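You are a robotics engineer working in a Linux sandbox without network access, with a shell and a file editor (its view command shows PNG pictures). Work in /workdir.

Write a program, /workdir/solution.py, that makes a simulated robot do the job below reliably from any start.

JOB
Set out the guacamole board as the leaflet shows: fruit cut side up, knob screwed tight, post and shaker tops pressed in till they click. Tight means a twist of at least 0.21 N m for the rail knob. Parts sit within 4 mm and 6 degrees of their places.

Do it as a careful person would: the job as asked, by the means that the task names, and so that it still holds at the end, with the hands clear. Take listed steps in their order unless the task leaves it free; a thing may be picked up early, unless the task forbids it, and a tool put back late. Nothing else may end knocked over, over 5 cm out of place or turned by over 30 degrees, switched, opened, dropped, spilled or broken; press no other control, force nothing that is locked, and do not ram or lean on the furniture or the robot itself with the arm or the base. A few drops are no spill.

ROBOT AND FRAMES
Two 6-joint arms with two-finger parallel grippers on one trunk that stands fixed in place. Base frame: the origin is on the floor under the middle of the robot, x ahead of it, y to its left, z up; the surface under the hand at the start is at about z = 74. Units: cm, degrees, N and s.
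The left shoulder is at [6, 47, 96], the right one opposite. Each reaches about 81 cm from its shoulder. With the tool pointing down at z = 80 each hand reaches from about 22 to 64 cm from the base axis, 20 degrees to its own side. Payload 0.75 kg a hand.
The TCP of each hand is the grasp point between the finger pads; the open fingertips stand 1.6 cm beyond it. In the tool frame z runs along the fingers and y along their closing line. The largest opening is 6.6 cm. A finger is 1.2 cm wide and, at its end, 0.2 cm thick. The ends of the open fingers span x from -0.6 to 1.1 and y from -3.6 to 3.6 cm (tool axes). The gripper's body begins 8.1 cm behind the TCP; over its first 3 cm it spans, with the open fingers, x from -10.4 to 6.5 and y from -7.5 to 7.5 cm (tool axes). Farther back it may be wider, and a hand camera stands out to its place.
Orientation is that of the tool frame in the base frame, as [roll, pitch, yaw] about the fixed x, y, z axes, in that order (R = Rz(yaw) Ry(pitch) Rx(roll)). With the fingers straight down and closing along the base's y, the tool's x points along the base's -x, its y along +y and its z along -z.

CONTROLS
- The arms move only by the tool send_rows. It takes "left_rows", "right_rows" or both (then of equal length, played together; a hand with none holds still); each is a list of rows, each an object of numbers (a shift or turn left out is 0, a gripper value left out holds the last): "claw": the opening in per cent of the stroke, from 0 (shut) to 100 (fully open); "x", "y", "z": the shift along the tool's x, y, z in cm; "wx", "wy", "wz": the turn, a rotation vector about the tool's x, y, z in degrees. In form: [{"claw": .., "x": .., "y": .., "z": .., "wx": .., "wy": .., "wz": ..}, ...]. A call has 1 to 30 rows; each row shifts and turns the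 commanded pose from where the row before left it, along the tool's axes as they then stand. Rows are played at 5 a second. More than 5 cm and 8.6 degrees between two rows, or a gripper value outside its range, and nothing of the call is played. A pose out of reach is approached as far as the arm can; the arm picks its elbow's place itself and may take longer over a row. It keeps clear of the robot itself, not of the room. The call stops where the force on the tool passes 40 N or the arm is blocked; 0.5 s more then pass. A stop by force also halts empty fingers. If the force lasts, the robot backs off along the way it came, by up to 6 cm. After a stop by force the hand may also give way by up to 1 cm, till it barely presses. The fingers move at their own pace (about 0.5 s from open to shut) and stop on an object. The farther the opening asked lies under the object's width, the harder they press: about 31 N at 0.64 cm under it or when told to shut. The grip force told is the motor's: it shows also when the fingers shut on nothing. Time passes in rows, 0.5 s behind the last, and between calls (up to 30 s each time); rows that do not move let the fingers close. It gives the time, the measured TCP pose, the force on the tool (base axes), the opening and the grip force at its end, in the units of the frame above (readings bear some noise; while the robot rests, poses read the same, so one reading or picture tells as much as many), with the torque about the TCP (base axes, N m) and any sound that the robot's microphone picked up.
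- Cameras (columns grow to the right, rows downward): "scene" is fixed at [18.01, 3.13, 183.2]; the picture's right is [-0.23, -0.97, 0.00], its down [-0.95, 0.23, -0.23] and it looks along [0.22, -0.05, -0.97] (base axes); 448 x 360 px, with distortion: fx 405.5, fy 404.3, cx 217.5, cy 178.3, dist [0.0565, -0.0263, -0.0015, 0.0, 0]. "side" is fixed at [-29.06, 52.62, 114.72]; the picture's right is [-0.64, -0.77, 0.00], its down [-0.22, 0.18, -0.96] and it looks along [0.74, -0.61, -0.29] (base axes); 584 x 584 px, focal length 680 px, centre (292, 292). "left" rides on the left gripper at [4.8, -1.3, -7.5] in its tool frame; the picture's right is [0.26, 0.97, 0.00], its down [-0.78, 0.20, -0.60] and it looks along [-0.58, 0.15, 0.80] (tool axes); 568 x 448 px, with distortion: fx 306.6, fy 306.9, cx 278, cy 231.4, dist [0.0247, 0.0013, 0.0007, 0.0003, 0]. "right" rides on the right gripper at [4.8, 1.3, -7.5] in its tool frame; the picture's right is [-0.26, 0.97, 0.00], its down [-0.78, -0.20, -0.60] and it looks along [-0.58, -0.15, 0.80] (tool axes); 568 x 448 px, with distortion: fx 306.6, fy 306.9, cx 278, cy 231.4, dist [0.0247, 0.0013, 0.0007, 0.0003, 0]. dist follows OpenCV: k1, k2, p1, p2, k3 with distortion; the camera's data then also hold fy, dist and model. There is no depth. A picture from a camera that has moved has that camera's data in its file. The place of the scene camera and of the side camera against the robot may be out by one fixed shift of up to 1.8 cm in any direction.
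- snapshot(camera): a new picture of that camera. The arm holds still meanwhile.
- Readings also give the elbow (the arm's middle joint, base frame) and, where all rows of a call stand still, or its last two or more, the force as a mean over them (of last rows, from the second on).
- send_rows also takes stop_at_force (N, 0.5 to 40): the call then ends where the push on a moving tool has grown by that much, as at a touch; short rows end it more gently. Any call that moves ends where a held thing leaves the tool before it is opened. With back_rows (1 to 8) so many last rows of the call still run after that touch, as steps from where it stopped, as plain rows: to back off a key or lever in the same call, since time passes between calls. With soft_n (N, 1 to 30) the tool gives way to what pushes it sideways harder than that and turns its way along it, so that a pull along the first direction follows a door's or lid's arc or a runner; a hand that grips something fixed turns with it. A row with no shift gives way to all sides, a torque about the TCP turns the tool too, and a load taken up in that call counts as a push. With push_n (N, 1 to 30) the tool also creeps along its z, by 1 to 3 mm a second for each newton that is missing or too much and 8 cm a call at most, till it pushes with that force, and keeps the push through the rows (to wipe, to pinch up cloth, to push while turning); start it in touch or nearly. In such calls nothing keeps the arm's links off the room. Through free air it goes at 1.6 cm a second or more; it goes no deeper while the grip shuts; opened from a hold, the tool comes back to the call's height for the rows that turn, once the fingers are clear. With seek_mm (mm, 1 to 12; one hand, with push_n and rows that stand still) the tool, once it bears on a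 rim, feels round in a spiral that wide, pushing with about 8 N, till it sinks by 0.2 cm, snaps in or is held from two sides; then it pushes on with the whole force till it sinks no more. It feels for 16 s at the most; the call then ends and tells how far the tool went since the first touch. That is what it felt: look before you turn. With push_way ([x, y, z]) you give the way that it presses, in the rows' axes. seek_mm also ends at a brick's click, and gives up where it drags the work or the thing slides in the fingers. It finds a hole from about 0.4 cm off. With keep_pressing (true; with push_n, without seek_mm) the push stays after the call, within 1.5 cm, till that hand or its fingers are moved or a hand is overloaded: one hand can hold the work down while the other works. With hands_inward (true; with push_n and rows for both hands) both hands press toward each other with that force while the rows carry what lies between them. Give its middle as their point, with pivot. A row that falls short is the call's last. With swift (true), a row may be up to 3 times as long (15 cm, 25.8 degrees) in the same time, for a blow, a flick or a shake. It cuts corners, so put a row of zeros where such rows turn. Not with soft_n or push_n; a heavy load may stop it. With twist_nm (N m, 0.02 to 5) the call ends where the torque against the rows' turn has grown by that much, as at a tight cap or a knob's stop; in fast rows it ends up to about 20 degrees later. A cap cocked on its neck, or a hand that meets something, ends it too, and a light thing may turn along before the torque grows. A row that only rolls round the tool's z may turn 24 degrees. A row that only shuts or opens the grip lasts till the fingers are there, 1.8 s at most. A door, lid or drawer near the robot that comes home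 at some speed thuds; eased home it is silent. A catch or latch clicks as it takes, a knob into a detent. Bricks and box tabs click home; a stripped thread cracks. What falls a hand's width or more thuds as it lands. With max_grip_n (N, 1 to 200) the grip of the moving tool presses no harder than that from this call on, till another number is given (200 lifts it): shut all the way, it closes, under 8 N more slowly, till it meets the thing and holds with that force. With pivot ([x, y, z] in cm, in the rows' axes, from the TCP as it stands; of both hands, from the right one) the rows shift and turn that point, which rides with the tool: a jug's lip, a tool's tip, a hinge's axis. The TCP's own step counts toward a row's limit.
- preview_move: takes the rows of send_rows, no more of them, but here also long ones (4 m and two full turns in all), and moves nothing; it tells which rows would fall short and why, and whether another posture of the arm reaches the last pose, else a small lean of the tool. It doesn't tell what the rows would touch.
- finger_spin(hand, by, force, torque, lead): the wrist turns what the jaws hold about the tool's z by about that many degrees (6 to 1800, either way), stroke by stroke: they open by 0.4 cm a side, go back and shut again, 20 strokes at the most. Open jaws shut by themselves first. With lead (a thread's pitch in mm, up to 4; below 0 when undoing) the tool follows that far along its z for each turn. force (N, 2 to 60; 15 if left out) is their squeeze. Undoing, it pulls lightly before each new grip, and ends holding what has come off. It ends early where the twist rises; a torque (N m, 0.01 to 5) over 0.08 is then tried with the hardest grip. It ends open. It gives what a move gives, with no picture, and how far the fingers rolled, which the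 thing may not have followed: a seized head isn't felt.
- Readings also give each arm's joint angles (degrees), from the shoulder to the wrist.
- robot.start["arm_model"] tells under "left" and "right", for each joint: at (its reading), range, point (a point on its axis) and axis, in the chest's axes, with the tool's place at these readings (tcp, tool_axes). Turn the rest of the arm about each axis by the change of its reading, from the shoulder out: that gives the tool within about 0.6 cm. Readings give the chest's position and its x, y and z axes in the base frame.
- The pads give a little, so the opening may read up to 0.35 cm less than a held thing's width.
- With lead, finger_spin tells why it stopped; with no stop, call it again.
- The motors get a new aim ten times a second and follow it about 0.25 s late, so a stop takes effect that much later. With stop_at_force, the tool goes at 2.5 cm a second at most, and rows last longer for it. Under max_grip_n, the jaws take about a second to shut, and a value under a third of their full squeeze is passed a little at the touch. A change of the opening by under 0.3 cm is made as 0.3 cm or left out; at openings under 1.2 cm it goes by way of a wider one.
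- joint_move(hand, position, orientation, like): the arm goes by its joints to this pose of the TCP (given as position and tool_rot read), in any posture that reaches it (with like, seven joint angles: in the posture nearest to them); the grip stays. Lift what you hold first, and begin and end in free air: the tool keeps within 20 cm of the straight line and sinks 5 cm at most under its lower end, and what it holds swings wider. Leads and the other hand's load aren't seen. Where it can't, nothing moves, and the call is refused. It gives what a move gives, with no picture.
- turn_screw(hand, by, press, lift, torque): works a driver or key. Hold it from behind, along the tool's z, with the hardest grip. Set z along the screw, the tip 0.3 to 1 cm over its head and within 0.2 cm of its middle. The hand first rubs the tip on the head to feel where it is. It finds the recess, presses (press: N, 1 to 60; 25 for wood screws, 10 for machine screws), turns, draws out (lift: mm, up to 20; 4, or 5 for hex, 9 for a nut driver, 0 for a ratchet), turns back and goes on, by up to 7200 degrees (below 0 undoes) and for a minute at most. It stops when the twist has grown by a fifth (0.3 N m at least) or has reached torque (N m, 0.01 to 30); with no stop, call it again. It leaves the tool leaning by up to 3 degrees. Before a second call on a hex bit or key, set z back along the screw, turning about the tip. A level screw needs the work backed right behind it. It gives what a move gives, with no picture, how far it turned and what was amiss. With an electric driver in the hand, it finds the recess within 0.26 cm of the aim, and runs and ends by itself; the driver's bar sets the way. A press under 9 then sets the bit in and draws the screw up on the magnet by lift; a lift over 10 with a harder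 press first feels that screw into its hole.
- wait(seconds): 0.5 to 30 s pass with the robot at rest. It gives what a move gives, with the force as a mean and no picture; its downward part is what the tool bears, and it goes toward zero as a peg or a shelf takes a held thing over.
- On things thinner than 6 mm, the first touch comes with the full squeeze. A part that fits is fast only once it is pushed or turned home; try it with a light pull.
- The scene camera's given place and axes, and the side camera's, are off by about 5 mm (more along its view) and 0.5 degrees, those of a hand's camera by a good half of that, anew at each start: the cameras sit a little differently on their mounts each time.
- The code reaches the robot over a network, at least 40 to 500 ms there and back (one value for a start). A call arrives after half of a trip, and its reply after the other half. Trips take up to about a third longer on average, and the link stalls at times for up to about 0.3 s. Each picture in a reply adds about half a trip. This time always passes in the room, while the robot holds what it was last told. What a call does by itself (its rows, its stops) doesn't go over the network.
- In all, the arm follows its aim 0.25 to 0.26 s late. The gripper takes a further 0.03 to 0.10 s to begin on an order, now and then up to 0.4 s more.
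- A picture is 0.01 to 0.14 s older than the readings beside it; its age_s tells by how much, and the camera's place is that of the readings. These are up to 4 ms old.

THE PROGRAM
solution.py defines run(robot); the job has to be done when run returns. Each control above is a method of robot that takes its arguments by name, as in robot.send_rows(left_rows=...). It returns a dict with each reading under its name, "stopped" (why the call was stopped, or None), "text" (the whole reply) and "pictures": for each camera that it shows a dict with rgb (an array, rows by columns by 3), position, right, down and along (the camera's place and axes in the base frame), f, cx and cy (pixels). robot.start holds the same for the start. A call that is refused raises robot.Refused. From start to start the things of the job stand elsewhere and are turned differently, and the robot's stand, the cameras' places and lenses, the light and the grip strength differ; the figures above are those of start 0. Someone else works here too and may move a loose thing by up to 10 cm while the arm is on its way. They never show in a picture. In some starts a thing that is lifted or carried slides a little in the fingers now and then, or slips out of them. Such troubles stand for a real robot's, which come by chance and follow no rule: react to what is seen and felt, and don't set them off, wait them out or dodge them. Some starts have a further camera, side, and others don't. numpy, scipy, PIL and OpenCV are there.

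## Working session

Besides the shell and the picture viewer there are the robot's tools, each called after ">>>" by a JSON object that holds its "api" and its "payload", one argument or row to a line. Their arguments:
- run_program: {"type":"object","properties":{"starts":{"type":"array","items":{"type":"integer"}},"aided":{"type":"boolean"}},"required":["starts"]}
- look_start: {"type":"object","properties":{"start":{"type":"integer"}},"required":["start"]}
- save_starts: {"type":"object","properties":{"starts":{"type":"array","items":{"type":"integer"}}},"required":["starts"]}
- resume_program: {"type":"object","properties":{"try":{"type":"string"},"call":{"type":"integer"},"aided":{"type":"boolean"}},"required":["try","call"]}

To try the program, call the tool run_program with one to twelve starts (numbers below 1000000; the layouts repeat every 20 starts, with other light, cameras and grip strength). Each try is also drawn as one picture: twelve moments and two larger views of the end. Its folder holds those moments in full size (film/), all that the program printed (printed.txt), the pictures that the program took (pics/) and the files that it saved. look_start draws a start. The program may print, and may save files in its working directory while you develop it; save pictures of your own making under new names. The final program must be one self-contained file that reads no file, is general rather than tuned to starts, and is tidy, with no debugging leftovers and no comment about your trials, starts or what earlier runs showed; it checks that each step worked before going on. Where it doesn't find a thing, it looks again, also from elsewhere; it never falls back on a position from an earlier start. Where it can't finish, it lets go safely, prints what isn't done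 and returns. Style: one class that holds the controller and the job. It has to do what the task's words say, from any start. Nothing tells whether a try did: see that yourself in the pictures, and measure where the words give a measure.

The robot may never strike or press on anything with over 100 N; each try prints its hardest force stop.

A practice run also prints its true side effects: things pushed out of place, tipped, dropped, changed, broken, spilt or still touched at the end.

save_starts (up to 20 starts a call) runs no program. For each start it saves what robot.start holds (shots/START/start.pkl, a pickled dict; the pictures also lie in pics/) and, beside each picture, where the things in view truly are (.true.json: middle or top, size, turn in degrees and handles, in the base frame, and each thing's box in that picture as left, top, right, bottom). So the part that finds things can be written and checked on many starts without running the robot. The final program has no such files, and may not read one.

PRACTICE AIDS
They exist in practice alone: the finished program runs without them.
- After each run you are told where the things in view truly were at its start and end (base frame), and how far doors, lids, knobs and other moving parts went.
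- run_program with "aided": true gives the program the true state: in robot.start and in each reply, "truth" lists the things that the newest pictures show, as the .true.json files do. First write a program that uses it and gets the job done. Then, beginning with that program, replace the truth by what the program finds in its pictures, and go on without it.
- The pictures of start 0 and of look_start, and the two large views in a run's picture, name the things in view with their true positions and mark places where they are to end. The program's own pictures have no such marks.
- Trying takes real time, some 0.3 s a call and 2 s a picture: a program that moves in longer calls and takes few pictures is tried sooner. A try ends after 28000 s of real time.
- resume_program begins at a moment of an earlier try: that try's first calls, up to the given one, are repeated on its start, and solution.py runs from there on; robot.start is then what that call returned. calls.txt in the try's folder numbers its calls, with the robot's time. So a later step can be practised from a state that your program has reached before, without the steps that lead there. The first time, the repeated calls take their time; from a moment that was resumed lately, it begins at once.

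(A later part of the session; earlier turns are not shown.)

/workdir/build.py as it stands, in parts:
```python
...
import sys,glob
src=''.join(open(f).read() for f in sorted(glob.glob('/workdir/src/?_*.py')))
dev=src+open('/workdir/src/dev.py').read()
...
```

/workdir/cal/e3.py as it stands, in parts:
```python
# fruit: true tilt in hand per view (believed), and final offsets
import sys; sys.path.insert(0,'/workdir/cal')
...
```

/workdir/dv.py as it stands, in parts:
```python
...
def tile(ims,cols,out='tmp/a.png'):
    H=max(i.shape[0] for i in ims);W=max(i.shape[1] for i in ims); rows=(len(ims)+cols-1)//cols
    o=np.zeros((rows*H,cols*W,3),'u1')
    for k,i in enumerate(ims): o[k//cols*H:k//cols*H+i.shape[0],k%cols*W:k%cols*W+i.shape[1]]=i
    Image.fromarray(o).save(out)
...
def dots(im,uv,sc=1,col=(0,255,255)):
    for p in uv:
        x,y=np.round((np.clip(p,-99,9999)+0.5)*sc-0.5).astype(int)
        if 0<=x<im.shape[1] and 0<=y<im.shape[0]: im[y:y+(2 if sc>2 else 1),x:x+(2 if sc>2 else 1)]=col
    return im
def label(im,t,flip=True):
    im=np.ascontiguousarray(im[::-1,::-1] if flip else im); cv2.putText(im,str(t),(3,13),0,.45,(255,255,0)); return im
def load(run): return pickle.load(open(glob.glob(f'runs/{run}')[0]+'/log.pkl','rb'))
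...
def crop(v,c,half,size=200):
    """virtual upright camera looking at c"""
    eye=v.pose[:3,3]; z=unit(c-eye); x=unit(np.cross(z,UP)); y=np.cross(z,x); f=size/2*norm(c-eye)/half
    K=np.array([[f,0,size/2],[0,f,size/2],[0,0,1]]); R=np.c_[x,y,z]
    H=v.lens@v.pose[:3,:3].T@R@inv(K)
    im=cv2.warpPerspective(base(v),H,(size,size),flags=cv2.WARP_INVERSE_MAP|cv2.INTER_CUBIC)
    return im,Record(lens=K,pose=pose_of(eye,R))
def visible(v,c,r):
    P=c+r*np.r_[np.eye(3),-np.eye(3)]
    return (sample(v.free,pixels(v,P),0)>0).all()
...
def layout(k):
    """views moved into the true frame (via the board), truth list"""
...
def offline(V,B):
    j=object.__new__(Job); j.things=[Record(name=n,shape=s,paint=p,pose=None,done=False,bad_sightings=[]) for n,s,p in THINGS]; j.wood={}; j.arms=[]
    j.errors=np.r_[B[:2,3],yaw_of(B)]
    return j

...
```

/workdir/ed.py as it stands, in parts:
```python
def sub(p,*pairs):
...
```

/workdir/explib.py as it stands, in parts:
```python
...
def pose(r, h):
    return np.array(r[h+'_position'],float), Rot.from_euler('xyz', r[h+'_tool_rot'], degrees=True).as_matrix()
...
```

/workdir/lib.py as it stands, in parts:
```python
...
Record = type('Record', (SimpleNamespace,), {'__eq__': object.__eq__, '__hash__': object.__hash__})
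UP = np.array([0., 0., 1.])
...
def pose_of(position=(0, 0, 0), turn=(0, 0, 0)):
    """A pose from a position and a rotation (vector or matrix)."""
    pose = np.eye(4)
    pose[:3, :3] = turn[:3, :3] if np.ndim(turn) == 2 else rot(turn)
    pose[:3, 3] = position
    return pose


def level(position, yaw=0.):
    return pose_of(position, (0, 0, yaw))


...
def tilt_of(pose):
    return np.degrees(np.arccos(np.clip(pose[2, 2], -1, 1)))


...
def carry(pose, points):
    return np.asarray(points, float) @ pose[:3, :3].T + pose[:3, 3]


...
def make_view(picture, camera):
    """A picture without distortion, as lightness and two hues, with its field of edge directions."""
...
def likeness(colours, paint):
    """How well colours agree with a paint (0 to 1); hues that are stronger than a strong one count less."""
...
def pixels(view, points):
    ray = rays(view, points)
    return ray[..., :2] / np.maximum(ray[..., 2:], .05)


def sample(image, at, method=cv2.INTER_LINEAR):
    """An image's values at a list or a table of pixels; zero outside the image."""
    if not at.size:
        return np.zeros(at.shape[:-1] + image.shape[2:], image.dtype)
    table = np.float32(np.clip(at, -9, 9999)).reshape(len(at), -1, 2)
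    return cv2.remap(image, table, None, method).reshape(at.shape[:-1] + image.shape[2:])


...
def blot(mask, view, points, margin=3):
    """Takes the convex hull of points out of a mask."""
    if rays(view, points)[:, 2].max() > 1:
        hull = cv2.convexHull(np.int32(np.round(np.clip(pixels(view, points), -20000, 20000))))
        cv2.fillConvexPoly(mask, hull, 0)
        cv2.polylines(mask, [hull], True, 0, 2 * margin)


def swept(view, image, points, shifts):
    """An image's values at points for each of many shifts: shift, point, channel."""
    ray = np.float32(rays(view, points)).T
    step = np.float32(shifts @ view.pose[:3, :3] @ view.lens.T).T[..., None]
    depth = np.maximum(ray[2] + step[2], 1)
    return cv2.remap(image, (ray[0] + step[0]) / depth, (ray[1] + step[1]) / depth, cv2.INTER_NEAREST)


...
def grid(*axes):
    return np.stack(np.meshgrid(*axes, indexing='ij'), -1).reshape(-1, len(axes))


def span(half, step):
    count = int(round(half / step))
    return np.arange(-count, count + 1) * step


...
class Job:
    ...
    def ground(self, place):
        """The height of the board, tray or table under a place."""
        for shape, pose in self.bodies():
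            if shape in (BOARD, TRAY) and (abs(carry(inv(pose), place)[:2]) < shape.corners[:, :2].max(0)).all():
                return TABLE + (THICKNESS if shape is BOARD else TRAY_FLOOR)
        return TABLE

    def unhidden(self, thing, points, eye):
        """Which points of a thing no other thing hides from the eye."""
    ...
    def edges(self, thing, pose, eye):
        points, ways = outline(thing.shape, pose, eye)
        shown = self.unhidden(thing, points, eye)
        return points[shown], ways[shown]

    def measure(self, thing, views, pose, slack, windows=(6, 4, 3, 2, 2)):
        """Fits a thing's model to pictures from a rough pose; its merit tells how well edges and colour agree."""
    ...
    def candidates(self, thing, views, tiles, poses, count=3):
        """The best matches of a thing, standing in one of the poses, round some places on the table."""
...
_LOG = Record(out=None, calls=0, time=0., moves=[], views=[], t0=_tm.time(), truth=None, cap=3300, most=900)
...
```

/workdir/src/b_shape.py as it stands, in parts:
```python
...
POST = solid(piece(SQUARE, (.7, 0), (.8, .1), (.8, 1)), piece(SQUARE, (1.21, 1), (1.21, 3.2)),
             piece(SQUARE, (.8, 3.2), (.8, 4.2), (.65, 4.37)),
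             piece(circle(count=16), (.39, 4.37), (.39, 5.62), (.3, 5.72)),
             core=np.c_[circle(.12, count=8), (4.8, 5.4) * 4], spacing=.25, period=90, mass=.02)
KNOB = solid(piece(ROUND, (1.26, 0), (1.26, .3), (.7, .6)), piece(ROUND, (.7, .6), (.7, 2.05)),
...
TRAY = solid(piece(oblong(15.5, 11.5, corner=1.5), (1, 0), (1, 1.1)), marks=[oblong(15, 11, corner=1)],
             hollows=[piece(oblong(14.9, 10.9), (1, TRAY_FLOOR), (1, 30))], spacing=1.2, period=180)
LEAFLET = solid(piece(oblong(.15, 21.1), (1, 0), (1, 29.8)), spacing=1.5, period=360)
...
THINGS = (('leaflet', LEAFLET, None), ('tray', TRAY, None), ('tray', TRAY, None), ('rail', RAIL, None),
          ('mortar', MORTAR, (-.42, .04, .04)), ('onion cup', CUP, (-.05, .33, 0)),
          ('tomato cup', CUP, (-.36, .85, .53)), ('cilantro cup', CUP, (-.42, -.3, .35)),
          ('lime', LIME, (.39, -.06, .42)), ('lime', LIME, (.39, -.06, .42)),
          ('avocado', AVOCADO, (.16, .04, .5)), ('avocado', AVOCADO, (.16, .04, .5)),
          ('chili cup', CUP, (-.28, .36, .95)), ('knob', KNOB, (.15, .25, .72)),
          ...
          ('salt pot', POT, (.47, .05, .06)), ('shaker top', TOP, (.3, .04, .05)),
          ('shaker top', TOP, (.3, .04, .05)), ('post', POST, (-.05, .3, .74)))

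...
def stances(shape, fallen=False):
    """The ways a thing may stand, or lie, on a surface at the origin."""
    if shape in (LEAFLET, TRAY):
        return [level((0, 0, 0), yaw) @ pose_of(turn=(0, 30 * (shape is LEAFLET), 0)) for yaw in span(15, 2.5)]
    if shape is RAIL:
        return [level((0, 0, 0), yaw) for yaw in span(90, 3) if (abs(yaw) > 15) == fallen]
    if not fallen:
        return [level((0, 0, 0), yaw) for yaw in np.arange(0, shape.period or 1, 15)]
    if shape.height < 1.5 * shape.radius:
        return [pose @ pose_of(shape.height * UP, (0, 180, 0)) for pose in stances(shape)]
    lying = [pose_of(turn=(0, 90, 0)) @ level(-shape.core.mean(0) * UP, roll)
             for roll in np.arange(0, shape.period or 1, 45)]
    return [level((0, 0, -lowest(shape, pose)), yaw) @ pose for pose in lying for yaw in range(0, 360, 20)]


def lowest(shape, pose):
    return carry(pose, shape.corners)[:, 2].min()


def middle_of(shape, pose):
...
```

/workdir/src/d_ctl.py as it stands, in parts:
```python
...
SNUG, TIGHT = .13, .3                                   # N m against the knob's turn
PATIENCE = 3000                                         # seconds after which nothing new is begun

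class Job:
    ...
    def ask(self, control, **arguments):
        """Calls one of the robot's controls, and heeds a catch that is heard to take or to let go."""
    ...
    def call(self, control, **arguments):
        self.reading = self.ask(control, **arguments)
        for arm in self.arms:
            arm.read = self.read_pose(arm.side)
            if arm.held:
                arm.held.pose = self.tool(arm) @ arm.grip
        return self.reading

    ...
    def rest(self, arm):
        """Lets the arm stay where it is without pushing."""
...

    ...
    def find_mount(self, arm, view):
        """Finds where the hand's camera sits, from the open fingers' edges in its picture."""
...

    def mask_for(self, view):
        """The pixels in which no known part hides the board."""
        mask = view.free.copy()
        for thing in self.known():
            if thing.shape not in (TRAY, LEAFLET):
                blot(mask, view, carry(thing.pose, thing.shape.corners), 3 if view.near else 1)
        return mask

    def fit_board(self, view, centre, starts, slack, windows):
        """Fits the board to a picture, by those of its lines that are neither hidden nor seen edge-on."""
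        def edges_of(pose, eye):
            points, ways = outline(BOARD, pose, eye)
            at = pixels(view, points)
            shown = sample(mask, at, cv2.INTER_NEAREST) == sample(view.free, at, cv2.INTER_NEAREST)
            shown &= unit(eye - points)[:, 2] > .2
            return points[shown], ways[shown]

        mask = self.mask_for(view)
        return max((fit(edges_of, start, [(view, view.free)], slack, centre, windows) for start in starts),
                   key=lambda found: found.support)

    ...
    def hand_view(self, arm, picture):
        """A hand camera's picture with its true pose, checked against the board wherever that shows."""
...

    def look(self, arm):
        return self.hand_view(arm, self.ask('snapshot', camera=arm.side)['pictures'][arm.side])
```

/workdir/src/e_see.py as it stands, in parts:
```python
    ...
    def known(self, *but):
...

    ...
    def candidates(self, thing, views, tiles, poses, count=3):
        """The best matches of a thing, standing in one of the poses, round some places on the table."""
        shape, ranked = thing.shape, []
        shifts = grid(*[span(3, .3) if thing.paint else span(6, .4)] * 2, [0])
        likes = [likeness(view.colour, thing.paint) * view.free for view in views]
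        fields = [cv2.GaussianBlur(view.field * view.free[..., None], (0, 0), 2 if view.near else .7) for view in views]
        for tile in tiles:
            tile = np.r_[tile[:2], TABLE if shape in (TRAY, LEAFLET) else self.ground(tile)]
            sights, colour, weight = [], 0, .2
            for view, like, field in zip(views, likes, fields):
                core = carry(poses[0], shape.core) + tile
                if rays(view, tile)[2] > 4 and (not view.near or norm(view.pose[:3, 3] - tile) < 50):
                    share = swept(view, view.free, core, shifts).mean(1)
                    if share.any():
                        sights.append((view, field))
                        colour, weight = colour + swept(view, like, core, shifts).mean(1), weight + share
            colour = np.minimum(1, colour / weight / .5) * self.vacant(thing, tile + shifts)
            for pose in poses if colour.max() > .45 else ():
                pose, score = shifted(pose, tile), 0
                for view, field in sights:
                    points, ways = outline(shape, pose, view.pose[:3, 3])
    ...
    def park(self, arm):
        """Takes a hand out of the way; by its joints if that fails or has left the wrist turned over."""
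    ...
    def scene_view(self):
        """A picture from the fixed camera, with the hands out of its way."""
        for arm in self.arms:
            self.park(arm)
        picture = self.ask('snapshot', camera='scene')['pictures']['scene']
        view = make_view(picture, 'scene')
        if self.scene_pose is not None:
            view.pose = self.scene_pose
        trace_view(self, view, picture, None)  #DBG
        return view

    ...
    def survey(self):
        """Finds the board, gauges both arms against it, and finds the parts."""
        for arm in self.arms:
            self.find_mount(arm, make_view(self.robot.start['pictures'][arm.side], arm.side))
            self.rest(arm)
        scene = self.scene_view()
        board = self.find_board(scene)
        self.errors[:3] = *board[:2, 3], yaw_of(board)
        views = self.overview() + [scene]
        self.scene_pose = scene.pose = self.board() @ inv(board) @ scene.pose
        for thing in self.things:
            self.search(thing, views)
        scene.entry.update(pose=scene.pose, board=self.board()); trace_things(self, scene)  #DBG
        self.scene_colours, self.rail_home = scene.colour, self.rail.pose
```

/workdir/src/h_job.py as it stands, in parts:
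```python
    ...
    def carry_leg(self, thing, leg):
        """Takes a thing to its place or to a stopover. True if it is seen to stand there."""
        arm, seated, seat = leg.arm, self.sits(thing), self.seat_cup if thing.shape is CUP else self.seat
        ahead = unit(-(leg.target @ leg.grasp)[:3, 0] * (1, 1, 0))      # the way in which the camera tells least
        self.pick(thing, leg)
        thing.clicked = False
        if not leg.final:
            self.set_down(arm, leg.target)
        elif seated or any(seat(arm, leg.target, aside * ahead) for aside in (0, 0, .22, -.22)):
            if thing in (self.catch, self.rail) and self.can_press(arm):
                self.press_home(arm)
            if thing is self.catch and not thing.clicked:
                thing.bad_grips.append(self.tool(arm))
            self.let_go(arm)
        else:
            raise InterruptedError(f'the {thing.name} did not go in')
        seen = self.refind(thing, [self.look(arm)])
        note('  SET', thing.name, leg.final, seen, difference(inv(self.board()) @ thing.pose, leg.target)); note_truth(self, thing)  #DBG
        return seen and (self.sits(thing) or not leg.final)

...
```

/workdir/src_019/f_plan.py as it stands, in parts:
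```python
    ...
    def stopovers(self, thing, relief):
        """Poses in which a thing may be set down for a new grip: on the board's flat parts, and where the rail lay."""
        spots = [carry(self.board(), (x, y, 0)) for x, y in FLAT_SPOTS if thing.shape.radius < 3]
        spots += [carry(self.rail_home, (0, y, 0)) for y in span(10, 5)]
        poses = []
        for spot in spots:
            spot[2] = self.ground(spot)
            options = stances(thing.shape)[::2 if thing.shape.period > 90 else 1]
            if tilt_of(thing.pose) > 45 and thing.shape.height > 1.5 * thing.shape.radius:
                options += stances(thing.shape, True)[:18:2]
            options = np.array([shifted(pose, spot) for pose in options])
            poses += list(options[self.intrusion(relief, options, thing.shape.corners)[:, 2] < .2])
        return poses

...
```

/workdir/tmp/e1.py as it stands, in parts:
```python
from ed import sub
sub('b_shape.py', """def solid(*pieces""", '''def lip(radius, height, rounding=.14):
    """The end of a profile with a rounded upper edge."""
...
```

```bash
cd /workdir && cat > tmp/e.py <<'E'
import sys; sys.path.insert(0,'/workdir')
from ed import sub
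sub('h_job.py',"        thing.clicked = False\n","")
sub('d_ctl.py',"PATIENCE = 3000","PATIENCE = 2400",
'''    def look(self, arm):
        return self.hand_view(arm, self.ask('snapshot', camera=arm.side)['pictures'][arm.side])''',
'''    def picture(self, camera):
        return self.ask('snapshot', camera=camera)['pictures'][camera]

    def look(self, arm):
        return self.hand_view(arm, self.picture(arm.side))''')
sub('f_plan.py',"for y in span(10, 5)]","for y in span(10, 5) if self.rail_home is not None]")
sub('e_see.py',"self.ask('snapshot', camera='scene')['pictures']['scene']","self.picture('scene')",
("        for arm in self.arms:\n            self.find_mount","        self.errors[:3] = *board"),
'''        first = {camera: make_view(picture, camera) for camera, picture in self.robot.start['pictures'].items()}
        for arm in self.arms:
            self.rest(arm)
            self.park(arm)
            if not self.find_mount(arm, first.pop(arm.side)):
                self.find_mount(arm, make_view(self.picture(arm.side), arm.side))
        scene = self.scene_view()
        board = next((pose for pose in map(self.find_board, (scene, *first.values())) if pose is not None), None)
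        if board is None:
            raise InterruptedError('no camera shows the board')
''')
E
python tmp/e.py && ./build.py lib; cat cal/d1.py; cat dv.py; ls shots/3 shots/3/pics; python - <<'E'
import json
for s in (3,19):
    for t in json.load(open(f'/workdir/shots/{s}/pics/000_scene.true.json')).get('things',[]) if isinstance(json.load(open(f'/workdir/shots/{s}/pics/000_scene.true.json')),dict) else json.load(open(f'/workdir/shots/{s}/pics/000_scene.true.json')):
        if any(k in t['name'] for k in ('post','mortar','leaf','board','tray')): print(s,t)
E
```

```text
from dv import *
import time,os
lib._LOG.out=open(os.devnull,'w')
R={}
for k in map(int,sys.argv[1:]):
    V,T,B=layout(k); j=offline(V,B); tops=pickle.load(open('cal/tops.pkl','rb'))[k]
    T=T+[dict(name='shaker top',centre=[*p[:2,3],75.5],yaw=0,tilt=0) for p in tops]
    for th in j.things:
        t0=time.time(); ok=j.search(th,V); dt=time.time()-t0
        C=[t for t in T if th.name in t['name'] and (th.name!='rail' or t['name']=='cup rail')]
        if not j.last: print(k,th.name,'NONE'); continue
        f=j.last[0]; c=middle_of(th.shape,f.pose); e=np.zeros(3); dy=dtl=0
        if C:
            t=min(C,key=lambda t:norm(c-t['centre'])); e=c-t['centre']; dtl=tilt_of(f.pose)-t['tilt']
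            if th.shape.period and t['tilt']<20: dy=wrap(yaw_of(f.pose)-t['yaw']-(-90 if th.name=='avocado' else 90),th.shape.period)
        else: e[2]=f.pose[2,3]-74
        false=max([g.merit for g in j.last if C and min(norm(middle_of(th.shape,g.pose)-t['centre']) for t in C)>1.2]+[0])
        R.setdefault(th.name,[]).append([f.merit,f.like,false,norm(e[:2]),e[2],abs(dy),abs(dtl),dt])
        if not ok or norm(e)>.7 or abs(dy)>5 or abs(dtl)>5: print(k,th.name,ok,'merit',round(f.merit,2),round(f.like,2),e,round(dy),round(dtl))
    pickle.dump(([t.pose for t in j.things],B,survey(k)[13]['errors']),open(f'cal/lay{k}.pkl','wb'))
for n,X in R.items(): X=np.array(X); print(f'{n:13}','min',X.min(0)[:2],'med',np.median(X,0)[[0,1,3,4,7]],'max',X.max(0)[2:7])
import sys,pickle,glob; sys.path.insert(0,'/workdir')
from lib import *
import lib
from PIL import Image
def tile(ims,cols,out='tmp/a.png'):
    H=max(i.shape[0] for i in ims);W=max(i.shape[1] for i in ims); rows=(len(ims)+cols-1)//cols
    o=np.zeros((rows*H,cols*W,3),'u1')
    for k,i in enumerate(ims): o[k//cols*H:k//cols*H+i.shape[0],k%cols*W:k%cols*W+i.shape[1]]=i
    Image.fromarray(o).save(out)
def base(v,sc=1,gamma=.7): return cv2.resize((255*(np.clip(v.rgb-12,0,255)/255.)**gamma).astype('u1'),None,fx=sc,fy=sc,interpolation=cv2.INTER_CUBIC if sc>=1 else cv2.INTER_AREA)
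def dots(im,uv,sc=1,col=(0,255,255)):
    for p in uv:
        x,y=np.round((np.clip(p,-99,9999)+0.5)*sc-0.5).astype(int)
        if 0<=x<im.shape[1] and 0<=y<im.shape[0]: im[y:y+(2 if sc>2 else 1),x:x+(2 if sc>2 else 1)]=col
    return im
def label(im,t,flip=True):
    im=np.ascontiguousarray(im[::-1,::-1] if flip else im); cv2.putText(im,str(t),(3,13),0,.45,(255,255,0)); return im
def load(run): return pickle.load(open(glob.glob(f'runs/{run}')[0]+'/log.pkl','rb'))
def view_of(e):
    v=make_view({**e['picture'],'rgb':cv2.imdecode(e['picture']['png'],1)},e['side'])
    if e['mount'] is not None:
        v.pose=e['mount']
        for f in finger_cuts(e['width']):
            for c in range(len(f)-1): blot(v.free,v,f[c:c+2].reshape(-1,3),4)
    v.pose=e['pose']; v.e=e; v.side=e['side']; v.anchored=e['anchored']; return v
def survey(k):
    L=load(f'{"006" if k<4 else "011" if k<12 else "012"}_start{k}'); E=L['views']
    if len(E)>15: E=E[:7]+E[13:20]+E[-1:]
    return E
def truth_of(k):
    T={}
    import json
    for f in sorted(glob.glob(f'/workdir/shots/{k}/pics/*.true.json')):
        d=json.load(open(f)); d=d['things'] if isinstance(d,dict) else d
        for t in d: T[(t['name'],tuple(t['centre']))]=t
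    return list(T.values())
def crop(v,c,half,size=200):
    """virtual upright camera looking at c"""
    eye=v.pose[:3,3]; z=unit(c-eye); x=unit(np.cross(z,UP)); y=np.cross(z,x); f=size/2*norm(c-eye)/half
    K=np.array([[f,0,size/2],[0,f,size/2],[0,0,1]]); R=np.c_[x,y,z]
    H=v.lens@v.pose[:3,:3].T@R@inv(K)
    im=cv2.warpPerspective(base(v),H,(size,size),flags=cv2.WARP_INVERSE_MAP|cv2.INTER_CUBIC)
    return im,Record(lens=K,pose=pose_of(eye,R))
def visible(v,c,r):
    P=c+r*np.r_[np.eye(3),-np.eye(3)]
    return (sample(v.free,pixels(v,P),0)>0).all()
def truth_list(E):
    T={(t['name'],tuple(np.round(np.array(t['centre'])/2))):t for e in E[:14] for t in (e['truth'] or [])}
    T=list(T.values()); b=[t for t in T if t['name']=='guacamole board'][0]
    return T,b
_cache={}
def layout(k):
    """views moved into the true frame (via the board), truth list"""
    if k not in _cache:
        E=survey(k); T,b=truth_list(E); V=[view_of(e) for e in E]; last=E[13]['board']
        B=level((*b['centre'][:2],76.35),np.clip(yaw_of(last),b['yaw']+89.7,b['yaw']+90.3))
        j=object.__new__(Job)
        for v in V:
            if v.anchored==False:
                a=Record(side=v.side,held=None,share=slice(3,22) if v.side=='left' else slice(22,41)); v.pose=B@inv(last)@j.modelled(a,v.e['read'],E[13]['errors'])@v.e['mount']
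            else: v.pose=B@inv(v.e['board'])@v.pose
        _cache.clear(); _cache[k]=V,T,B
    return _cache[k]

def offline(V,B):
    j=object.__new__(Job); j.things=[Record(name=n,shape=s,paint=p,pose=None,done=False,bad_sightings=[]) for n,s,p in THINGS]; j.wood={}; j.arms=[]
    j.errors=np.r_[B[:2,3],yaw_of(B)]
    return j

def planjob(k):
    P,B,err=pickle.load(open(f'cal/lay{k}.pkl','rb'))
    j=Job(Record(start=pickle.load(open('shots/0/start.pkl','rb')))); j.errors=err.copy(); j.errors[:3]=*B[:2,3],yaw_of(B)
    for t,p in zip(j.things,P):
        t.pose=p if p is None or tilt_of(p)>10 else level(p[:3,3],yaw_of(p))
    j.rail_home=P[3]
    return j
def lean_yaw(T): return round(float(np.degrees(np.arcsin(-T[2,0])))), round(float(np.degrees(np.arctan2(-T[0,1],T[1,1]))))
shots/3:
pics
start.pkl

shots/3/pics:
000_left.json
000_left.png
000_left.true.json
000_right.json
000_right.png
000_right.true.json
000_scene.json
000_scene.png
000_scene.true.json
000_side.json
000_side.png
000_side.true.json
3 {'name': 'guacamole board', 'centre': [48.1, -4.8, 75.2], 'size': [36.0, 23.0, 2.4], 'yaw': -89.0, 'tilt': 0, 'foot_top_z': [74.0, 76.3], 'box': [153, 145, 290, 267]}
3 {'name': 'stone mortar', 'centre': [51.2, 32.6, 77.4], 'size': [10.4, 10.4, 5.8], 'yaw': -88.0, 'tilt': 0, 'foot_top_z': [74.5, 80.3], 'box': [314, 131, 352, 166]}
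3 {'name': 'rail post', 'centre': [63.1, 29.4, 75.2], 'size': [2.4, 2.4, 5.7], 'yaw': -102.0, 'tilt': 90, 'foot_top_z': [74.0, 76.4], 'box': [335, 180, 348, 199]}
19 {'name': 'guacamole board', 'centre': [54.7, -9.2, 75.2], 'size': [36.0, 23.0, 2.4], 'yaw': -86.0, 'tilt': 0, 'foot_top_z': [74.0, 76.3], 'box': [131, 162, 278, 283]}
19 {'name': 'stone mortar', 'centre': [60.8, 31.8, 77.4], 'size': [10.4, 10.4, 5.8], 'yaw': 128.0, 'tilt': 0, 'foot_top_z': [74.5, 80.3], 'box': [336, 179, 378, 219]}
19 {'name': 'rail post', 'centre': [69.3, 18.6, 76.2], 'size': [2.4, 2.4, 5.7], 'yaw': 105.0, 'tilt': 73, 'foot_top_z': [73.7, 78.6], 'box': [309, 233, 324, 254]}
```

```bash
cd /workdir && cat > cal/d2.py <<'E'
from dv import *
ims=[]
for k in (3,19):
    V,T,B=layout(k); c=np.array([t for t in T if 'post' in t['name']][0]['centre'])
    n=0
    for i,v in enumerate(V):
        if visible(v,c,1) and n<6:
            im,_=crop(v,c,6,220); ims.append(label(im,f'{k} v{i} d{norm(v.pose[:3,3]-c):.0f}',False)); n+=1
    while len(ims)%6: ims.append(ims[0]*0)
tile(ims,6)
E
(ulimit -v 3000000; ./py cal/d2.py; ./py cal/d1.py 3 19 | grep -i 'post')
```

```text
3 post False merit 0.32 0.5 [  2.73 -60.89   0.04] 0 22
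19 post False merit 0.33 0.41 [  3.36 -58.46  -1.19] 0 7
post          min [0.32 0.41] med [ 0.32  0.46 59.75 -0.57 23.85] max [ 0.33 60.95  0.04  0.   22.24]
```

View /workdir/tmp/a.png

```text
The path /workdir/tmp/a.png does not exist. Please provide a valid path.
```

```bash
cd /workdir && cat py; ls tmp | head; ls -la tmp/*.png | head; (ulimit -v 3000000; ./py cal/d2.py; echo rc $?); ls -la tmp/a.png
```

```text
#!/bin/sh
cd /workdir; rm -f tmp/a.png; PYTHONPATH=/workdir:$PYTHONPATH exec python "$@"
b.png
c1.py
e.py
e1.py
f.py
f2.py
m1.py
m2.py
o1
o2
-rw-r--r-- 1 agent agent 2774113 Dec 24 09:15 tmp/b.png
-rw-r--r-- 1 agent agent 2793362 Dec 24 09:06 tmp/sc0.png
-rw-r--r-- 1 agent agent 2901359 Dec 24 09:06 tmp/sc12.png
-rw-r--r-- 1 agent agent  933603 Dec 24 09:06 tmp/sc18.png
-rw-r--r-- 1 agent agent 2960446 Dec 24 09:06 tmp/sc6.png
rc 0
-rw-r--r-- 1 agent agent 450224 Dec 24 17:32 tmp/a.png
```

View /workdir/tmp/a.png

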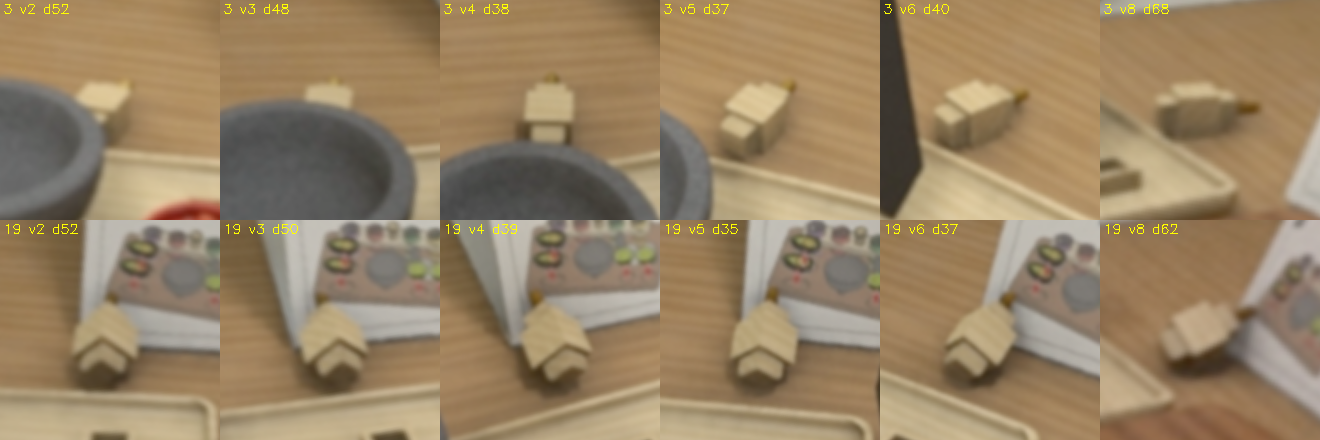

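```bash
cd /workdir && cat > cal/d3.py <<'E'
from dv import *
import os,time
lib._LOG.out=open(os.devnull,'w')
ims=[]
for k in (3,19):
    V,T,B=layout(k); t=[t for t in T if 'post' in t['name']][0]; c=np.array(t['centre']); j=offline(V,B)
    for th,p in zip(j.things,pickle.load(open(f'cal/lay{k}.pkl','rb'))[0]): th.pose=p
    post=j.things[-1]; post.pose=None
    close=[v for v in V if not v.near or norm(v.pose[:3,3]-c)<50]
    R=[]
    for yaw in range(-60,61,10):
        for roll in (0,45):
            p=level(c,yaw)@pose_of(turn=(0,t['tilt'],0))@level((0,0,-2.86),roll)
            f=j.measure(post,close,p,[.4,.4,.25,8,8,8]); R.append((f.merit,f.quality,f.like,yaw,roll,f))
    R.sort(key=lambda r:-r[1]); print(k,[np.round(r[:5],2) for r in R[:3]]); f=R[0][-1]
    print(' per view',[(i,round(j.measure(post,[v],f.pose,[.4,.4,.25,3,3,3]).quality,2)) for i,v in enumerate(V) if visible(v,c,1)], [v.anchored for v in V])
    pickle.dump(f.pose,open(f'cal/post{k}.pkl','wb'))
    cand=j.candidates(post,V,[carry(f.pose,POST.core.mean(0))],stances(POST,True),4)
    for p in cand:
        g=j.measure(post,close,p,[.4,.4,.25,8,8,8]); print('  cand',middle_of(POST,p)-c,p[:3,2],round(g.merit,2))
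    n=0
    for i,v in enumerate(V):
        if visible(v,c,1) and n<6 and v in close:
            im,w=crop(v,c,5,220); dots(im,pixels(w,j.edges(post,f.pose,v.pose[:3,3])[0])); ims.append(label(im,f'{k} v{i} d{norm(v.pose[:3,3]-c):.0f}',False)); n+=1
    while len(ims)%6: ims.append(ims[0]*0)
tile(ims,6)
E
(ulimit -v 3000000; ./py cal/d3.py)
```

```text
3 [array([  0.44,   0.53,   0.34, -30.  ,   0.  ]), array([0.43, 0.52, 0.33, 0.  , 0.  ]), array([  0.44,   0.52,   0.34, -20.  ,   0.  ])]
 per view [(2, np.float64(0.56)), (3, np.float64(0.57)), (4, np.float64(0.61)), (5, np.float64(0.63)), (6, np.float64(0.57)), (8, np.float64(0.56)), (14, np.float64(0.48))] [True, True, False, False, False, True, True, True, True, False, False, True, True, True, None]
  cand [0.09 0.15 0.01] [ 0.94 -0.34  0.  ] 0.44
  cand [0.09 0.15 0.51] [ 0.94 -0.34  0.  ] 0.33
  cand [-0.04 -0.01  0.01] [1. 0. 0.] 0.44
  cand [0.48 0.83 0.51] [ 0.77 -0.64  0.  ] 0.2
19 [array([ 0.32,  0.61,  0.21, 10.  , 45.  ]), array([ 0.32,  0.6 ,  0.21,  0.  , 45.  ]), array([  0.32,   0.6 ,   0.21, -20.  ,  45.  ])]
 per view [(2, np.float64(0.56)), (3, np.float64(0.6)), (4, np.float64(0.69)), (5, np.float64(0.64)), (6, np.float64(0.65)), (8, np.float64(0.5)), (14, np.float64(0.56))] [True, True, True, False, False, True, True, True, True, False, False, True, True, True, None]
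```

View /workdir/tmp/a.png

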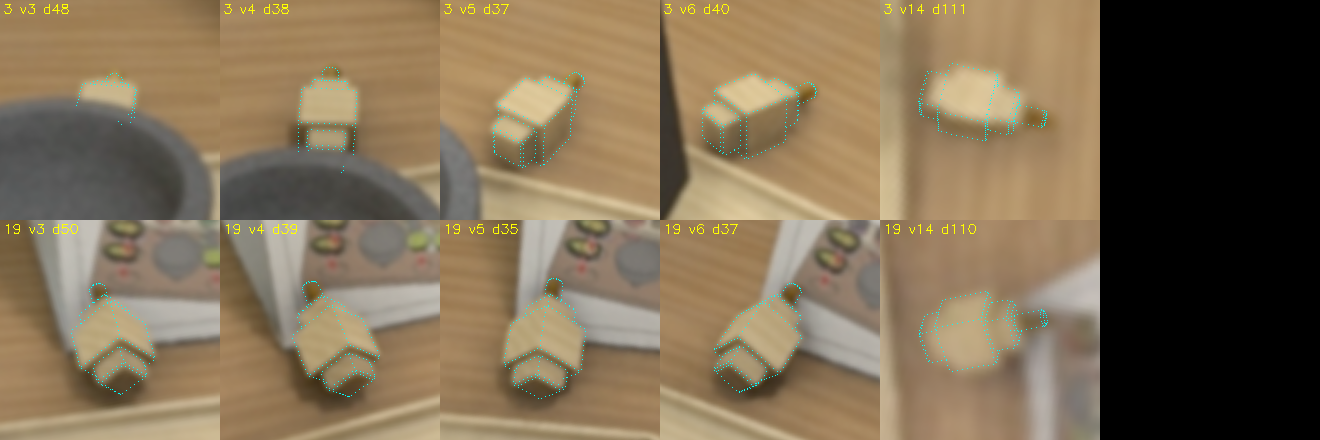

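```bash
cd /workdir && cat > cal/d4.py <<'E'
from dv import *
import os,time
lib._LOG.out=open(os.devnull,'w')
core=grid((-.6,.6),(-.6,.6),(1.4,2.1,2.8))
LY=Record(**{**vars(POST),'core':core})
for k in map(int,sys.argv[1:]):
    V,T,B=layout(k); t=[t for t in T if 'post' in t['name']][0]; c=np.array(t['centre']); j=offline(V,B)
    for th,p in zip(j.things,pickle.load(open(f'cal/lay{k}.pkl','rb'))[0]): th.pose=p
    post=j.things[-1]; post.pose=None
    if k in (3,19):
        P=pickle.load(open(f'cal/post{k}.pkl','rb'))
        print([sample(v.colour,pixels(v,carry(P,core))).mean(0).round(2).tolist() for v in V if visible(v,c,1)][2:])
    post.shape=LY; post.paint=(.15,.18,.35); t0=time.time()
    tiles=grid(span(28,5.4),span(55,5.4),[0])+j.board()[:3,3]
    cand=j.candidates(post,V,tiles,stances(LY,True),8); out=[]
    for p in cand:
        close=[v for v in V if not v.near or norm(v.pose[:3,3]-p[:3,3])<50]
        g=j.measure(post,close,p,[.4,.4,.4,8,8,8]); g=j.measure(post,close,g.pose,[.4,.4,.4,8,8,8])
        post.shape=POST; post.paint=THINGS[-1][2]; h=j.measure(post,close,g.pose,[.01]*6,(2,)); post.shape=LY; post.paint=(.15,.18,.35)
        out.append(f'{norm(middle_of(POST,g.pose)-c):.1f}:{g.merit:.2f}/{h.like:.2f}')
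    print(k,round(time.time()-t0),out,flush=True)
E
(ulimit -v 3000000; ./py cal/d4.py 3 19 0 1 2 5 | sed 's/00000[0-9]*\|99999[0-9]*//g')
```

```text
[[0.09, 0.18, 0.34], [0.09, 0.2, 0.37], [-0.07, 0.23, 0.40], [-0.15, 0.23, 0.38], [0.43, 0.18, 0.34]]
3 66 ['47.3:0.43/0.17', '45.9:0.44/0.07', '45.4:0.55/0.07', '55.7:0.27/0.04', '32.9:0.52/0.06', '47.5:0.50/0.06', '28.8:0.30/0.04', '24.7:0.47/0.07']
[[0.05, 0.20, 0.38], [0.11, 0.2, 0.37], [0.23, 0.18, 0.34], [0.28, 0.21, 0.28], [0.43, 0.18, 0.33]]
19 71 ['18.2:0.46/0.08', '35.8:0.49/0.11', '0.3:0.60/0.20', '20.5:0.47/0.04', '1.7:0.51/0.07', '18.6:0.55/0.06', '54.6:0.22/0.05', '51.9:0.20/0.06']
0 69 ['39.7:0.49/0.18', '38.0:0.45/0.04', '46.5:0.29/0.04', '38.4:0.28/0.19', '47.1:0.27/0.05', '41.6:0.29/0.22', '46.7:0.29/0.04', '40.7:0.40/0.06']
1 69 ['27.8:0.22/0.06', '26.9:0.21/0.06', '27.0:0.60/0.17', '46.5:0.26/0.04', '45.5:0.56/0.07', '47.0:0.26/0.02', '39.2:0.29/0.03', '55.5:0.26/0.05']
2 68 ['24.9:0.26/0.03', '48.9:0.31/0.06', '46.8:0.29/0.05', '23.9:0.19/0.10', '47.5:0.32/0.50', '46.1:0.30/0.02', '46.2:0.28/0.04', '32.2:0.46/0.06']
5 71 ['32.4:0.31/0.02', '49.3:0.29/0.03', '49.2:0.23/0.50', '32.8:0.29/0.02', '40.6:0.38/0.04', '49.6:0.25/0.09', '32.5:0.32/0.08', '49.5:0.32/0.03']
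```

```bash
cd /workdir && cat > cal/d4.py <<'E'
from dv import *
import os,time
lib._LOG.out=open(os.devnull,'w')
for k in map(int,sys.argv[1:]):
    V,T,B=layout(k); t=[t for t in T if 'post' in t['name']][0]; c=np.array(t['centre']); j=offline(V,B)
    for th,p in zip(j.things,pickle.load(open(f'cal/lay{k}.pkl','rb'))[0]): th.pose=p
    post=j.things[-1]; P=post.pose; post.pose=None
    if k in (3,19): P=pickle.load(open(f'cal/post{k}.pkl','rb'))
    for i,v in enumerate(V):
        core=carry(P,POST.core); core=core[j.unhidden(post,core,v.pose[:3,3])]
        if visible(v,c,1) and len(core) and (norm(v.pose[:3,3]-c)<50 or not v.near):
            C=sample(v.colour,pixels(v,core)); print('  ',i,round(norm(v.pose[:3,3]-c)),C[::2].mean(0),C[1::2].mean(0),likeness(C,post.paint))
    t0=time.time()
    tiles=grid(span(28,5.4),span(55,5.4),[0])+j.board()[:3,3]
    cand=j.candidates(post,V,tiles,stances(POST,True),12); out=[]
    for p in cand:
        close=[v for v in V if not v.near or norm(v.pose[:3,3]-p[:3,3])<50]
        g=j.measure(post,close,p,[.4,.4,.4,8,8,8]); s=carry(p,POST.core.mean(0))
        n=min(T,key=lambda t:norm(t['centre']-s))
        out.append(f"{n['name'][-6:]}{norm(n['centre']-s):.0f}:{g.quality:.2f}/{g.like:.2f}")
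    print(k,round(time.time()-t0),' '.join(out),flush=True)
E
(ulimit -v 3000000; ./py cal/d4.py 3 19 0 )
```

```text
   3 48 [0.41 0.16 0.32] [0.34 0.18 0.38] [0.01 0.03 0.01 0.06 0.02 0.06 0.02 0.02]
   4 38 [0.31 0.17 0.36] [-0.1   0.26  0.57] [0.03 0.33 0.03 0.74 0.04 0.73 0.03 0.3 ]
   5 37 [0.19 0.2  0.39] [-0.42  0.36  0.8 ] [0.03 0.76 0.05 0.85 0.12 0.64 0.06 0.55]
   6 40 [-0.12  0.24  0.44] [-0.5   0.39  0.85] [0.16 0.54 0.08 0.83 0.15 0.6  0.29 0.36]
   14 111 [-0.11  0.29  0.53] [-0.34  0.41  0.73] [0.46 0.8  0.39 0.81 0.38 0.74 0.46 0.75]
3 30 li cup3:0.32/0.21 li cup3:0.32/0.32 li cup3:0.30/0.15 li cup3:0.34/0.27 li cup3:0.33/0.19 li cup2:0.34/0.50 lt pot14:0.22/0.52 li cup3:0.34/0.30 li cup3:0.37/0.23 li cup3:0.34/0.39 l post2:0.52/0.34  board15:0.25/0.58
   3 50 [0.06 0.18 0.34] [-0.58  0.28  0.57] [0.02 0.14 0.04 0.34 0.03 0.39 0.03 0.27]
   4 39 [-0.21  0.26  0.46] [-0.68  0.4   0.84] [0.13 0.33 0.37 0.41 0.21 0.42 0.09 0.28]
   5 35 [-0.01  0.23  0.37] [-0.67  0.37  0.79] [0.04 0.36 0.09 0.4  0.11 0.39 0.04 0.31]
   6 37 [-0.11  0.23  0.42] [-0.61  0.41  0.78] [0.05 0.47 0.11 0.54 0.29 0.47 0.1  0.35]
   14 110 [-0.18  0.25  0.42] [-0.16  0.22  0.32] [0.11 0.01 0.11 0.02 0.14 0.05 0.14 0.03]
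19 26 l knob2:0.24/0.25 l knob1:0.24/0.27 li cup3:0.37/0.45 li cup4:0.35/0.42 li cup3:0.37/0.33 li cup3:0.40/0.38 l knob1:0.23/0.33 li cup3:0.44/0.32 li cup3:0.32/0.39 l knob2:0.19/0.50 l knob2:0.27/0.05 li cup3:0.31/0.36
   1 32 [0.19 0.27 0.72] [0.2  0.26 0.73] [0.81 0.7  0.83 0.82 0.77 0.82 0.95 0.92]
   2 47 [0.   0.29 0.71] [-0.07  0.33  0.78] [0.98 0.95 0.94 0.86 0.97 0.98 0.68 0.87]
   3 46 [-0.04  0.3   0.73] [-0.05  0.29  0.74] [1.   0.93 0.92 0.93 0.95 0.83 0.84 0.84]
   4 36 [-0.13  0.3   0.76] [-0.08  0.31  0.76] [0.95 0.96 0.81 0.97 0.92 0.99 0.97 0.99]
   6 31 [0.1  0.28 0.74] [0.1  0.27 0.73] [0.87 0.98 0.97 0.97 0.97 0.82 0.9  0.84]
   14 116 [0.11 0.31 0.54] [0.08 0.33 0.59] [0.54 0.65 0.5  0.58 0.29 0.6  0.37 0.66]
0 38 pestle12:0.24/0.44 vocado19:0.44/0.50 vocado17:0.36/0.25 p rail9:0.26/0.33 vocado19:0.40/0.49 vocado18:0.31/0.42 l knob9:0.49/0.32 lt pot14:0.21/0.55 pestle11:0.26/0.40 d lime20:0.29/0.37 d lime20:0.28/0.36 mortar21:0.27/0.42
```

```bash
cd /workdir && cat > tmp/e.py <<'E'
import sys; sys.path.insert(0,'/workdir')
from ed import sub
sub('b_shape.py',"(4.8, 5.4) * 4]","(5.1, 5.45) * 4]","('post', POST, (-.05, .3, .74))","('post', POST, (-.25, .32, .75))",
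"""    lying = [pose_of(turn=(0, 90, 0)) @ level(-shape.core.mean(0) * UP, roll)
             for roll in np.arange(0, shape.period or 1, 45)]""",
"""    lying = [pose_of(turn=(0, tilt, 0)) @ level(-shape.core.mean(0) * UP, roll)
             for tilt in (90, 72) for roll in np.arange(0, shape.period or 1, 45)]""")
sub('d_ctl.py',("    def mask_for(","    def fit_board("),
'''    def mask_for(self, view, paint=None):
        """The pixels that show no known part, or none of about that paint."""
        mask = view.free.copy()
        for thing in self.known():
            if thing.shape not in (TRAY, LEAFLET) and likeness(np.array(thing.paint or (9, 9, 9)), paint) > .2:
                blot(mask, view, carry(thing.pose, thing.shape.corners), 3 if view.near else 1)
        return mask

''')
sub('e_see.py',"        likes = [likeness(view.colour, thing.paint) * view.free for view in views]\n",
"        masks = [self.mask_for(view, thing.paint) for view in views]\n        likes = [likeness(view.colour, thing.paint) * mask for view, mask in zip(views, masks)]\n",
"for view, like, field in zip(views, likes, fields):","for view, mask, like, field in zip(views, masks, likes, fields):",
"share = swept(view, view.free, core, shifts)","share = swept(view, mask, core, shifts)")
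E
python tmp/e.py && ./build.py lib; nproc; mkdir -p tmp/lay && cp cal/lay*.pkl tmp/lay/; ulimit -v 3000000; (./py cal/d1.py 3 19 0 1 2 4 5 6 7 8 > tmp/o1 2>&1 &  ./py cal/d1.py 9 10 11 12 13 14 15 16 17 18 > tmp/o2 2>&1; wait); cat tmp/o1 tmp/o2
```

```text
2
19 mortar True merit 0.74 0.8 [-0.23  0.01 -0.  ] 45 0
19 post False merit 0.32 0.39 [  3.07 -58.7   -1.11] 0 16
5 avocado True merit 0.88 0.75 [0.18 0.13 0.24] 0 6
leaflet       min [0.89 0.97] med [0.92 0.98 0.   0.44 3.55] max [0.   0.   0.47 0.   0.  ]
tray          min [0.61 0.99] med [0.67 0.99 0.   0.04 4.78] max [0.   0.   0.31 0.   0.  ]
rail          min [0.86 0.99] med [0.91 0.99 0.11 0.11 3.57] max [0.7  0.19 0.14 0.82 0.33]
mortar        min [0.69 0.69] med [0.75 0.8  0.31 0.15 2.63] max [ 0.    0.39  0.32 44.58  0.36]
onion cup     min [0.65 0.45] med [0.76 0.51 0.21 0.14 0.63] max [0.41 0.3  0.22 0.   3.25]
tomato cup    min [0.74 0.65] med [0.78 0.7  0.15 0.21 0.7 ] max [0.27 0.38 0.28 0.   1.21]
cilantro cup  min [0.73 0.6 ] med [0.79 0.64 0.17 0.27 0.68] max [0.53 0.35 0.34 0.   1.81]
lime          min [0.81 0.67] med [0.87 0.87 0.17 0.24 0.74] max [0.71 0.39 0.4  0.   2.5 ]
avocado       min [0.75 0.6 ] med [0.83 0.72 0.21 0.21 3.82] max [0.65 0.4  0.38 4.52 5.92]
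chili cup     min [0.6  0.31] med [ 0.79  0.36  0.28 -0.17  0.75] max [0.32 0.35 0.11 0.   2.56]
knob          min [0.77 0.41] med [0.82 0.55 0.17 0.25 1.26] max [0.56 0.35 0.37 0.   2.04]
pestle        min [0.75 0.73] med [0.84 0.84 0.23 0.06 0.84] max [0.57 0.33 0.33 0.   0.9 ]
pepper pot    min [0.68 0.47] med [0.72 0.65 0.2  0.08 0.87] max [0.64 0.29 0.27 0.   1.09]
salt pot      min [0.73 0.55] med [0.76 0.67 0.15 0.08 0.97] max [0.58 0.25 0.14 0.   0.68]
shaker top    min [0.72 0.52] med [0.79 0.68 0.13 0.01 1.04] max [0.55 0.44 0.14 0.   2.2 ]
post          min [0.32 0.39] med [0.54 0.63 0.3  0.08 5.94] max [ 0.37 58.78  0.23  1.82 16.16]
leaflet       min [0.87 0.97] med [0.93 0.98 0.   0.45 3.72] max [0.   0.   0.46 0.   0.  ]
tray          min [0.65 0.99] med [0.71 0.99 0.   0.15 4.75] max [0.   0.   0.33 0.   0.  ]
rail          min [0.85 0.99] med [0.89 0.99 0.08 0.09 3.54] max [0.71 0.19 0.13 0.8  0.49]
mortar        min [0.68 0.73] med [0.76 0.81 0.2  0.12 3.03] max [0.   0.47 0.24 2.29 0.46]
onion cup     min [0.76 0.49] med [0.81 0.52 0.25 0.05 0.63] max [0.39 0.34 0.16 0.   1.25]
tomato cup    min [0.77 0.67] med [0.81 0.71 0.17 0.18 0.69] max [0.28 0.34 0.23 0.   1.53]
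cilantro cup  min [0.67 0.6 ] med [0.8  0.64 0.17 0.19 0.66] max [0.49 0.31 0.34 0.   2.09]
lime          min [0.83 0.68] med [0.87 0.83 0.18 0.2  0.74] max [0.71 0.33 0.44 0.   3.05]
avocado       min [0.81 0.63] med [0.84 0.73 0.21 0.17 3.53] max [0.58 0.43 0.52 4.55 4.98]
chili cup     min [0.69 0.34] med [ 0.79  0.38  0.25 -0.15  0.79] max [0.27 0.36 0.06 0.   3.42]
knob          min [0.79 0.43] med [0.82 0.54 0.13 0.23 1.16] max [0.75 0.3  0.42 0.   1.79]
pestle        min [0.81 0.57] med [0.88 0.8  0.22 0.11 0.83] max [0.65 0.26 0.17 0.   0.79]
pepper pot    min [0.7  0.42] med [0.74 0.59 0.23 0.06 0.9 ] max [0.69 0.27 0.15 0.   1.7 ]
salt pot      min [0.73 0.46] med [0.76 0.61 0.11 0.08 1.  ] max [0.66 0.25 0.16 0.   0.81]
shaker top    min [0.66 0.39] med [ 0.79  0.63  0.09 -0.04  1.1 ] max [0.66 0.6  0.31 0.   2.46]
post          min [0.54 0.54] med [0.58 0.65 0.16 0.02 5.74] max [0.44 0.31 0.12 1.73 2.03]
```

```bash
cd /workdir; ulimit -v 3000000; ./py cal/d4.py 19; ./py cal/d3.py | tail -6 | cut -c1-150
```

```text
   3 50 [-0.35  0.23  0.46] [-0.57  0.29  0.56] [0.08 0.16 0.23 0.45 0.28 0.55 0.07 0.39]
   4 39 [-0.74  0.39  0.83] [-0.66  0.4   0.82] [0.45 0.62 0.44 0.7  0.62 0.71 0.66 0.55]
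   5 35 [-0.58  0.35  0.65] [-0.64  0.37  0.77] [0.58 0.67 0.7  0.71 0.56 0.61 0.4  0.59]
   6 37 [-0.71  0.38  0.77] [-0.57  0.4   0.77] [0.67 0.78 0.64 0.84 0.47 0.76 0.52 0.65]
   14 110 [-0.2   0.22  0.37] [-0.15  0.22  0.31] [0.04 0.01 0.03 0.02 0.07 0.03 0.06 0.02]
19 41 li cup3:0.43/0.39 li cup3:0.36/0.37 li cup3:0.35/0.28 li cup3:0.32/0.40 li cup3:0.40/0.32 li cup3:0.31/0.33 li cup3:0.34/0.54 li cup3:0.39/0.37 li cup3:0.31/0.74 li cup2:0.29/0.63 li cup3:0.35/0.63 li cup3:0.35/0.33
  cand [-0.2   0.18  0.01] [ 0.94 -0.34  0.  ] 0.52
  cand [0.21 0.44 1.  ] [ 0.89 -0.33  0.31] 0.29
  cand [-0.05 -0.05  0.01] [1. 0. 0.] 0.52
  cand [ 0.86 -2.74  0.51] [0.5  0.87 0.  ] 0.12
19 [array([ 0.6 ,  0.61,  0.44, 10.  , 45.  ]), array([ 0.6 ,  0.6 ,  0.44,  0.  , 45.  ]), array([  0.6 ,   0.6 ,   0.44, -20.  ,  45.  ])]
 per view [(2, np.float64(0.56)), (3, np.float64(0.6)), (4, np.float64(0.69)), (5, np.float64(0.64)), (6, np.float64(0.65)), (8, np.float64(0.5)), (14
```

```bash
cd /workdir && cat > cal/d5.py <<'E'
from dv import *
import os,time
lib._LOG.out=open(os.devnull,'w')
k=19
V,T,B=layout(k); j=offline(V,B)
for th,p in zip(j.things,pickle.load(open(f'cal/lay{k}.pkl','rb'))[0]): th.pose=p
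post=j.things[-1]; post.pose=None; P=pickle.load(open(f'cal/post{k}.pkl','rb'))
s=carry(P,POST.core.mean(0)); print('stud',s,'lowest',lowest(POST,P),'tilt',tilt_of(P),P[:3,:3], 'ground',j.ground(s))
print([carry(p,POST.core.mean(0))[2].round(2) for p in stances(POST,True)[::18]])
print(j.things[0].pose)
E
ulimit -v 3000000; ./py cal/d5.py
```

```text
stud [71.37 18.7  76.95] lowest 74.06590320275973 tilt 72.96017959456319 [[ 0.21 -0.2   0.96]
 [ 0.7   0.71 -0.  ]
 [-0.68  0.67  0.29]] ground 74.0
[np.float64(1.21), np.float64(1.71), np.float64(2.47), np.float64(2.95)]
[[ 0.86  0.03  0.51 70.31]
 [-0.03  1.   -0.02 -0.56]
 [-0.51 -0.    0.86 74.46]
 [ 0.    0.    0.    1.  ]]
```

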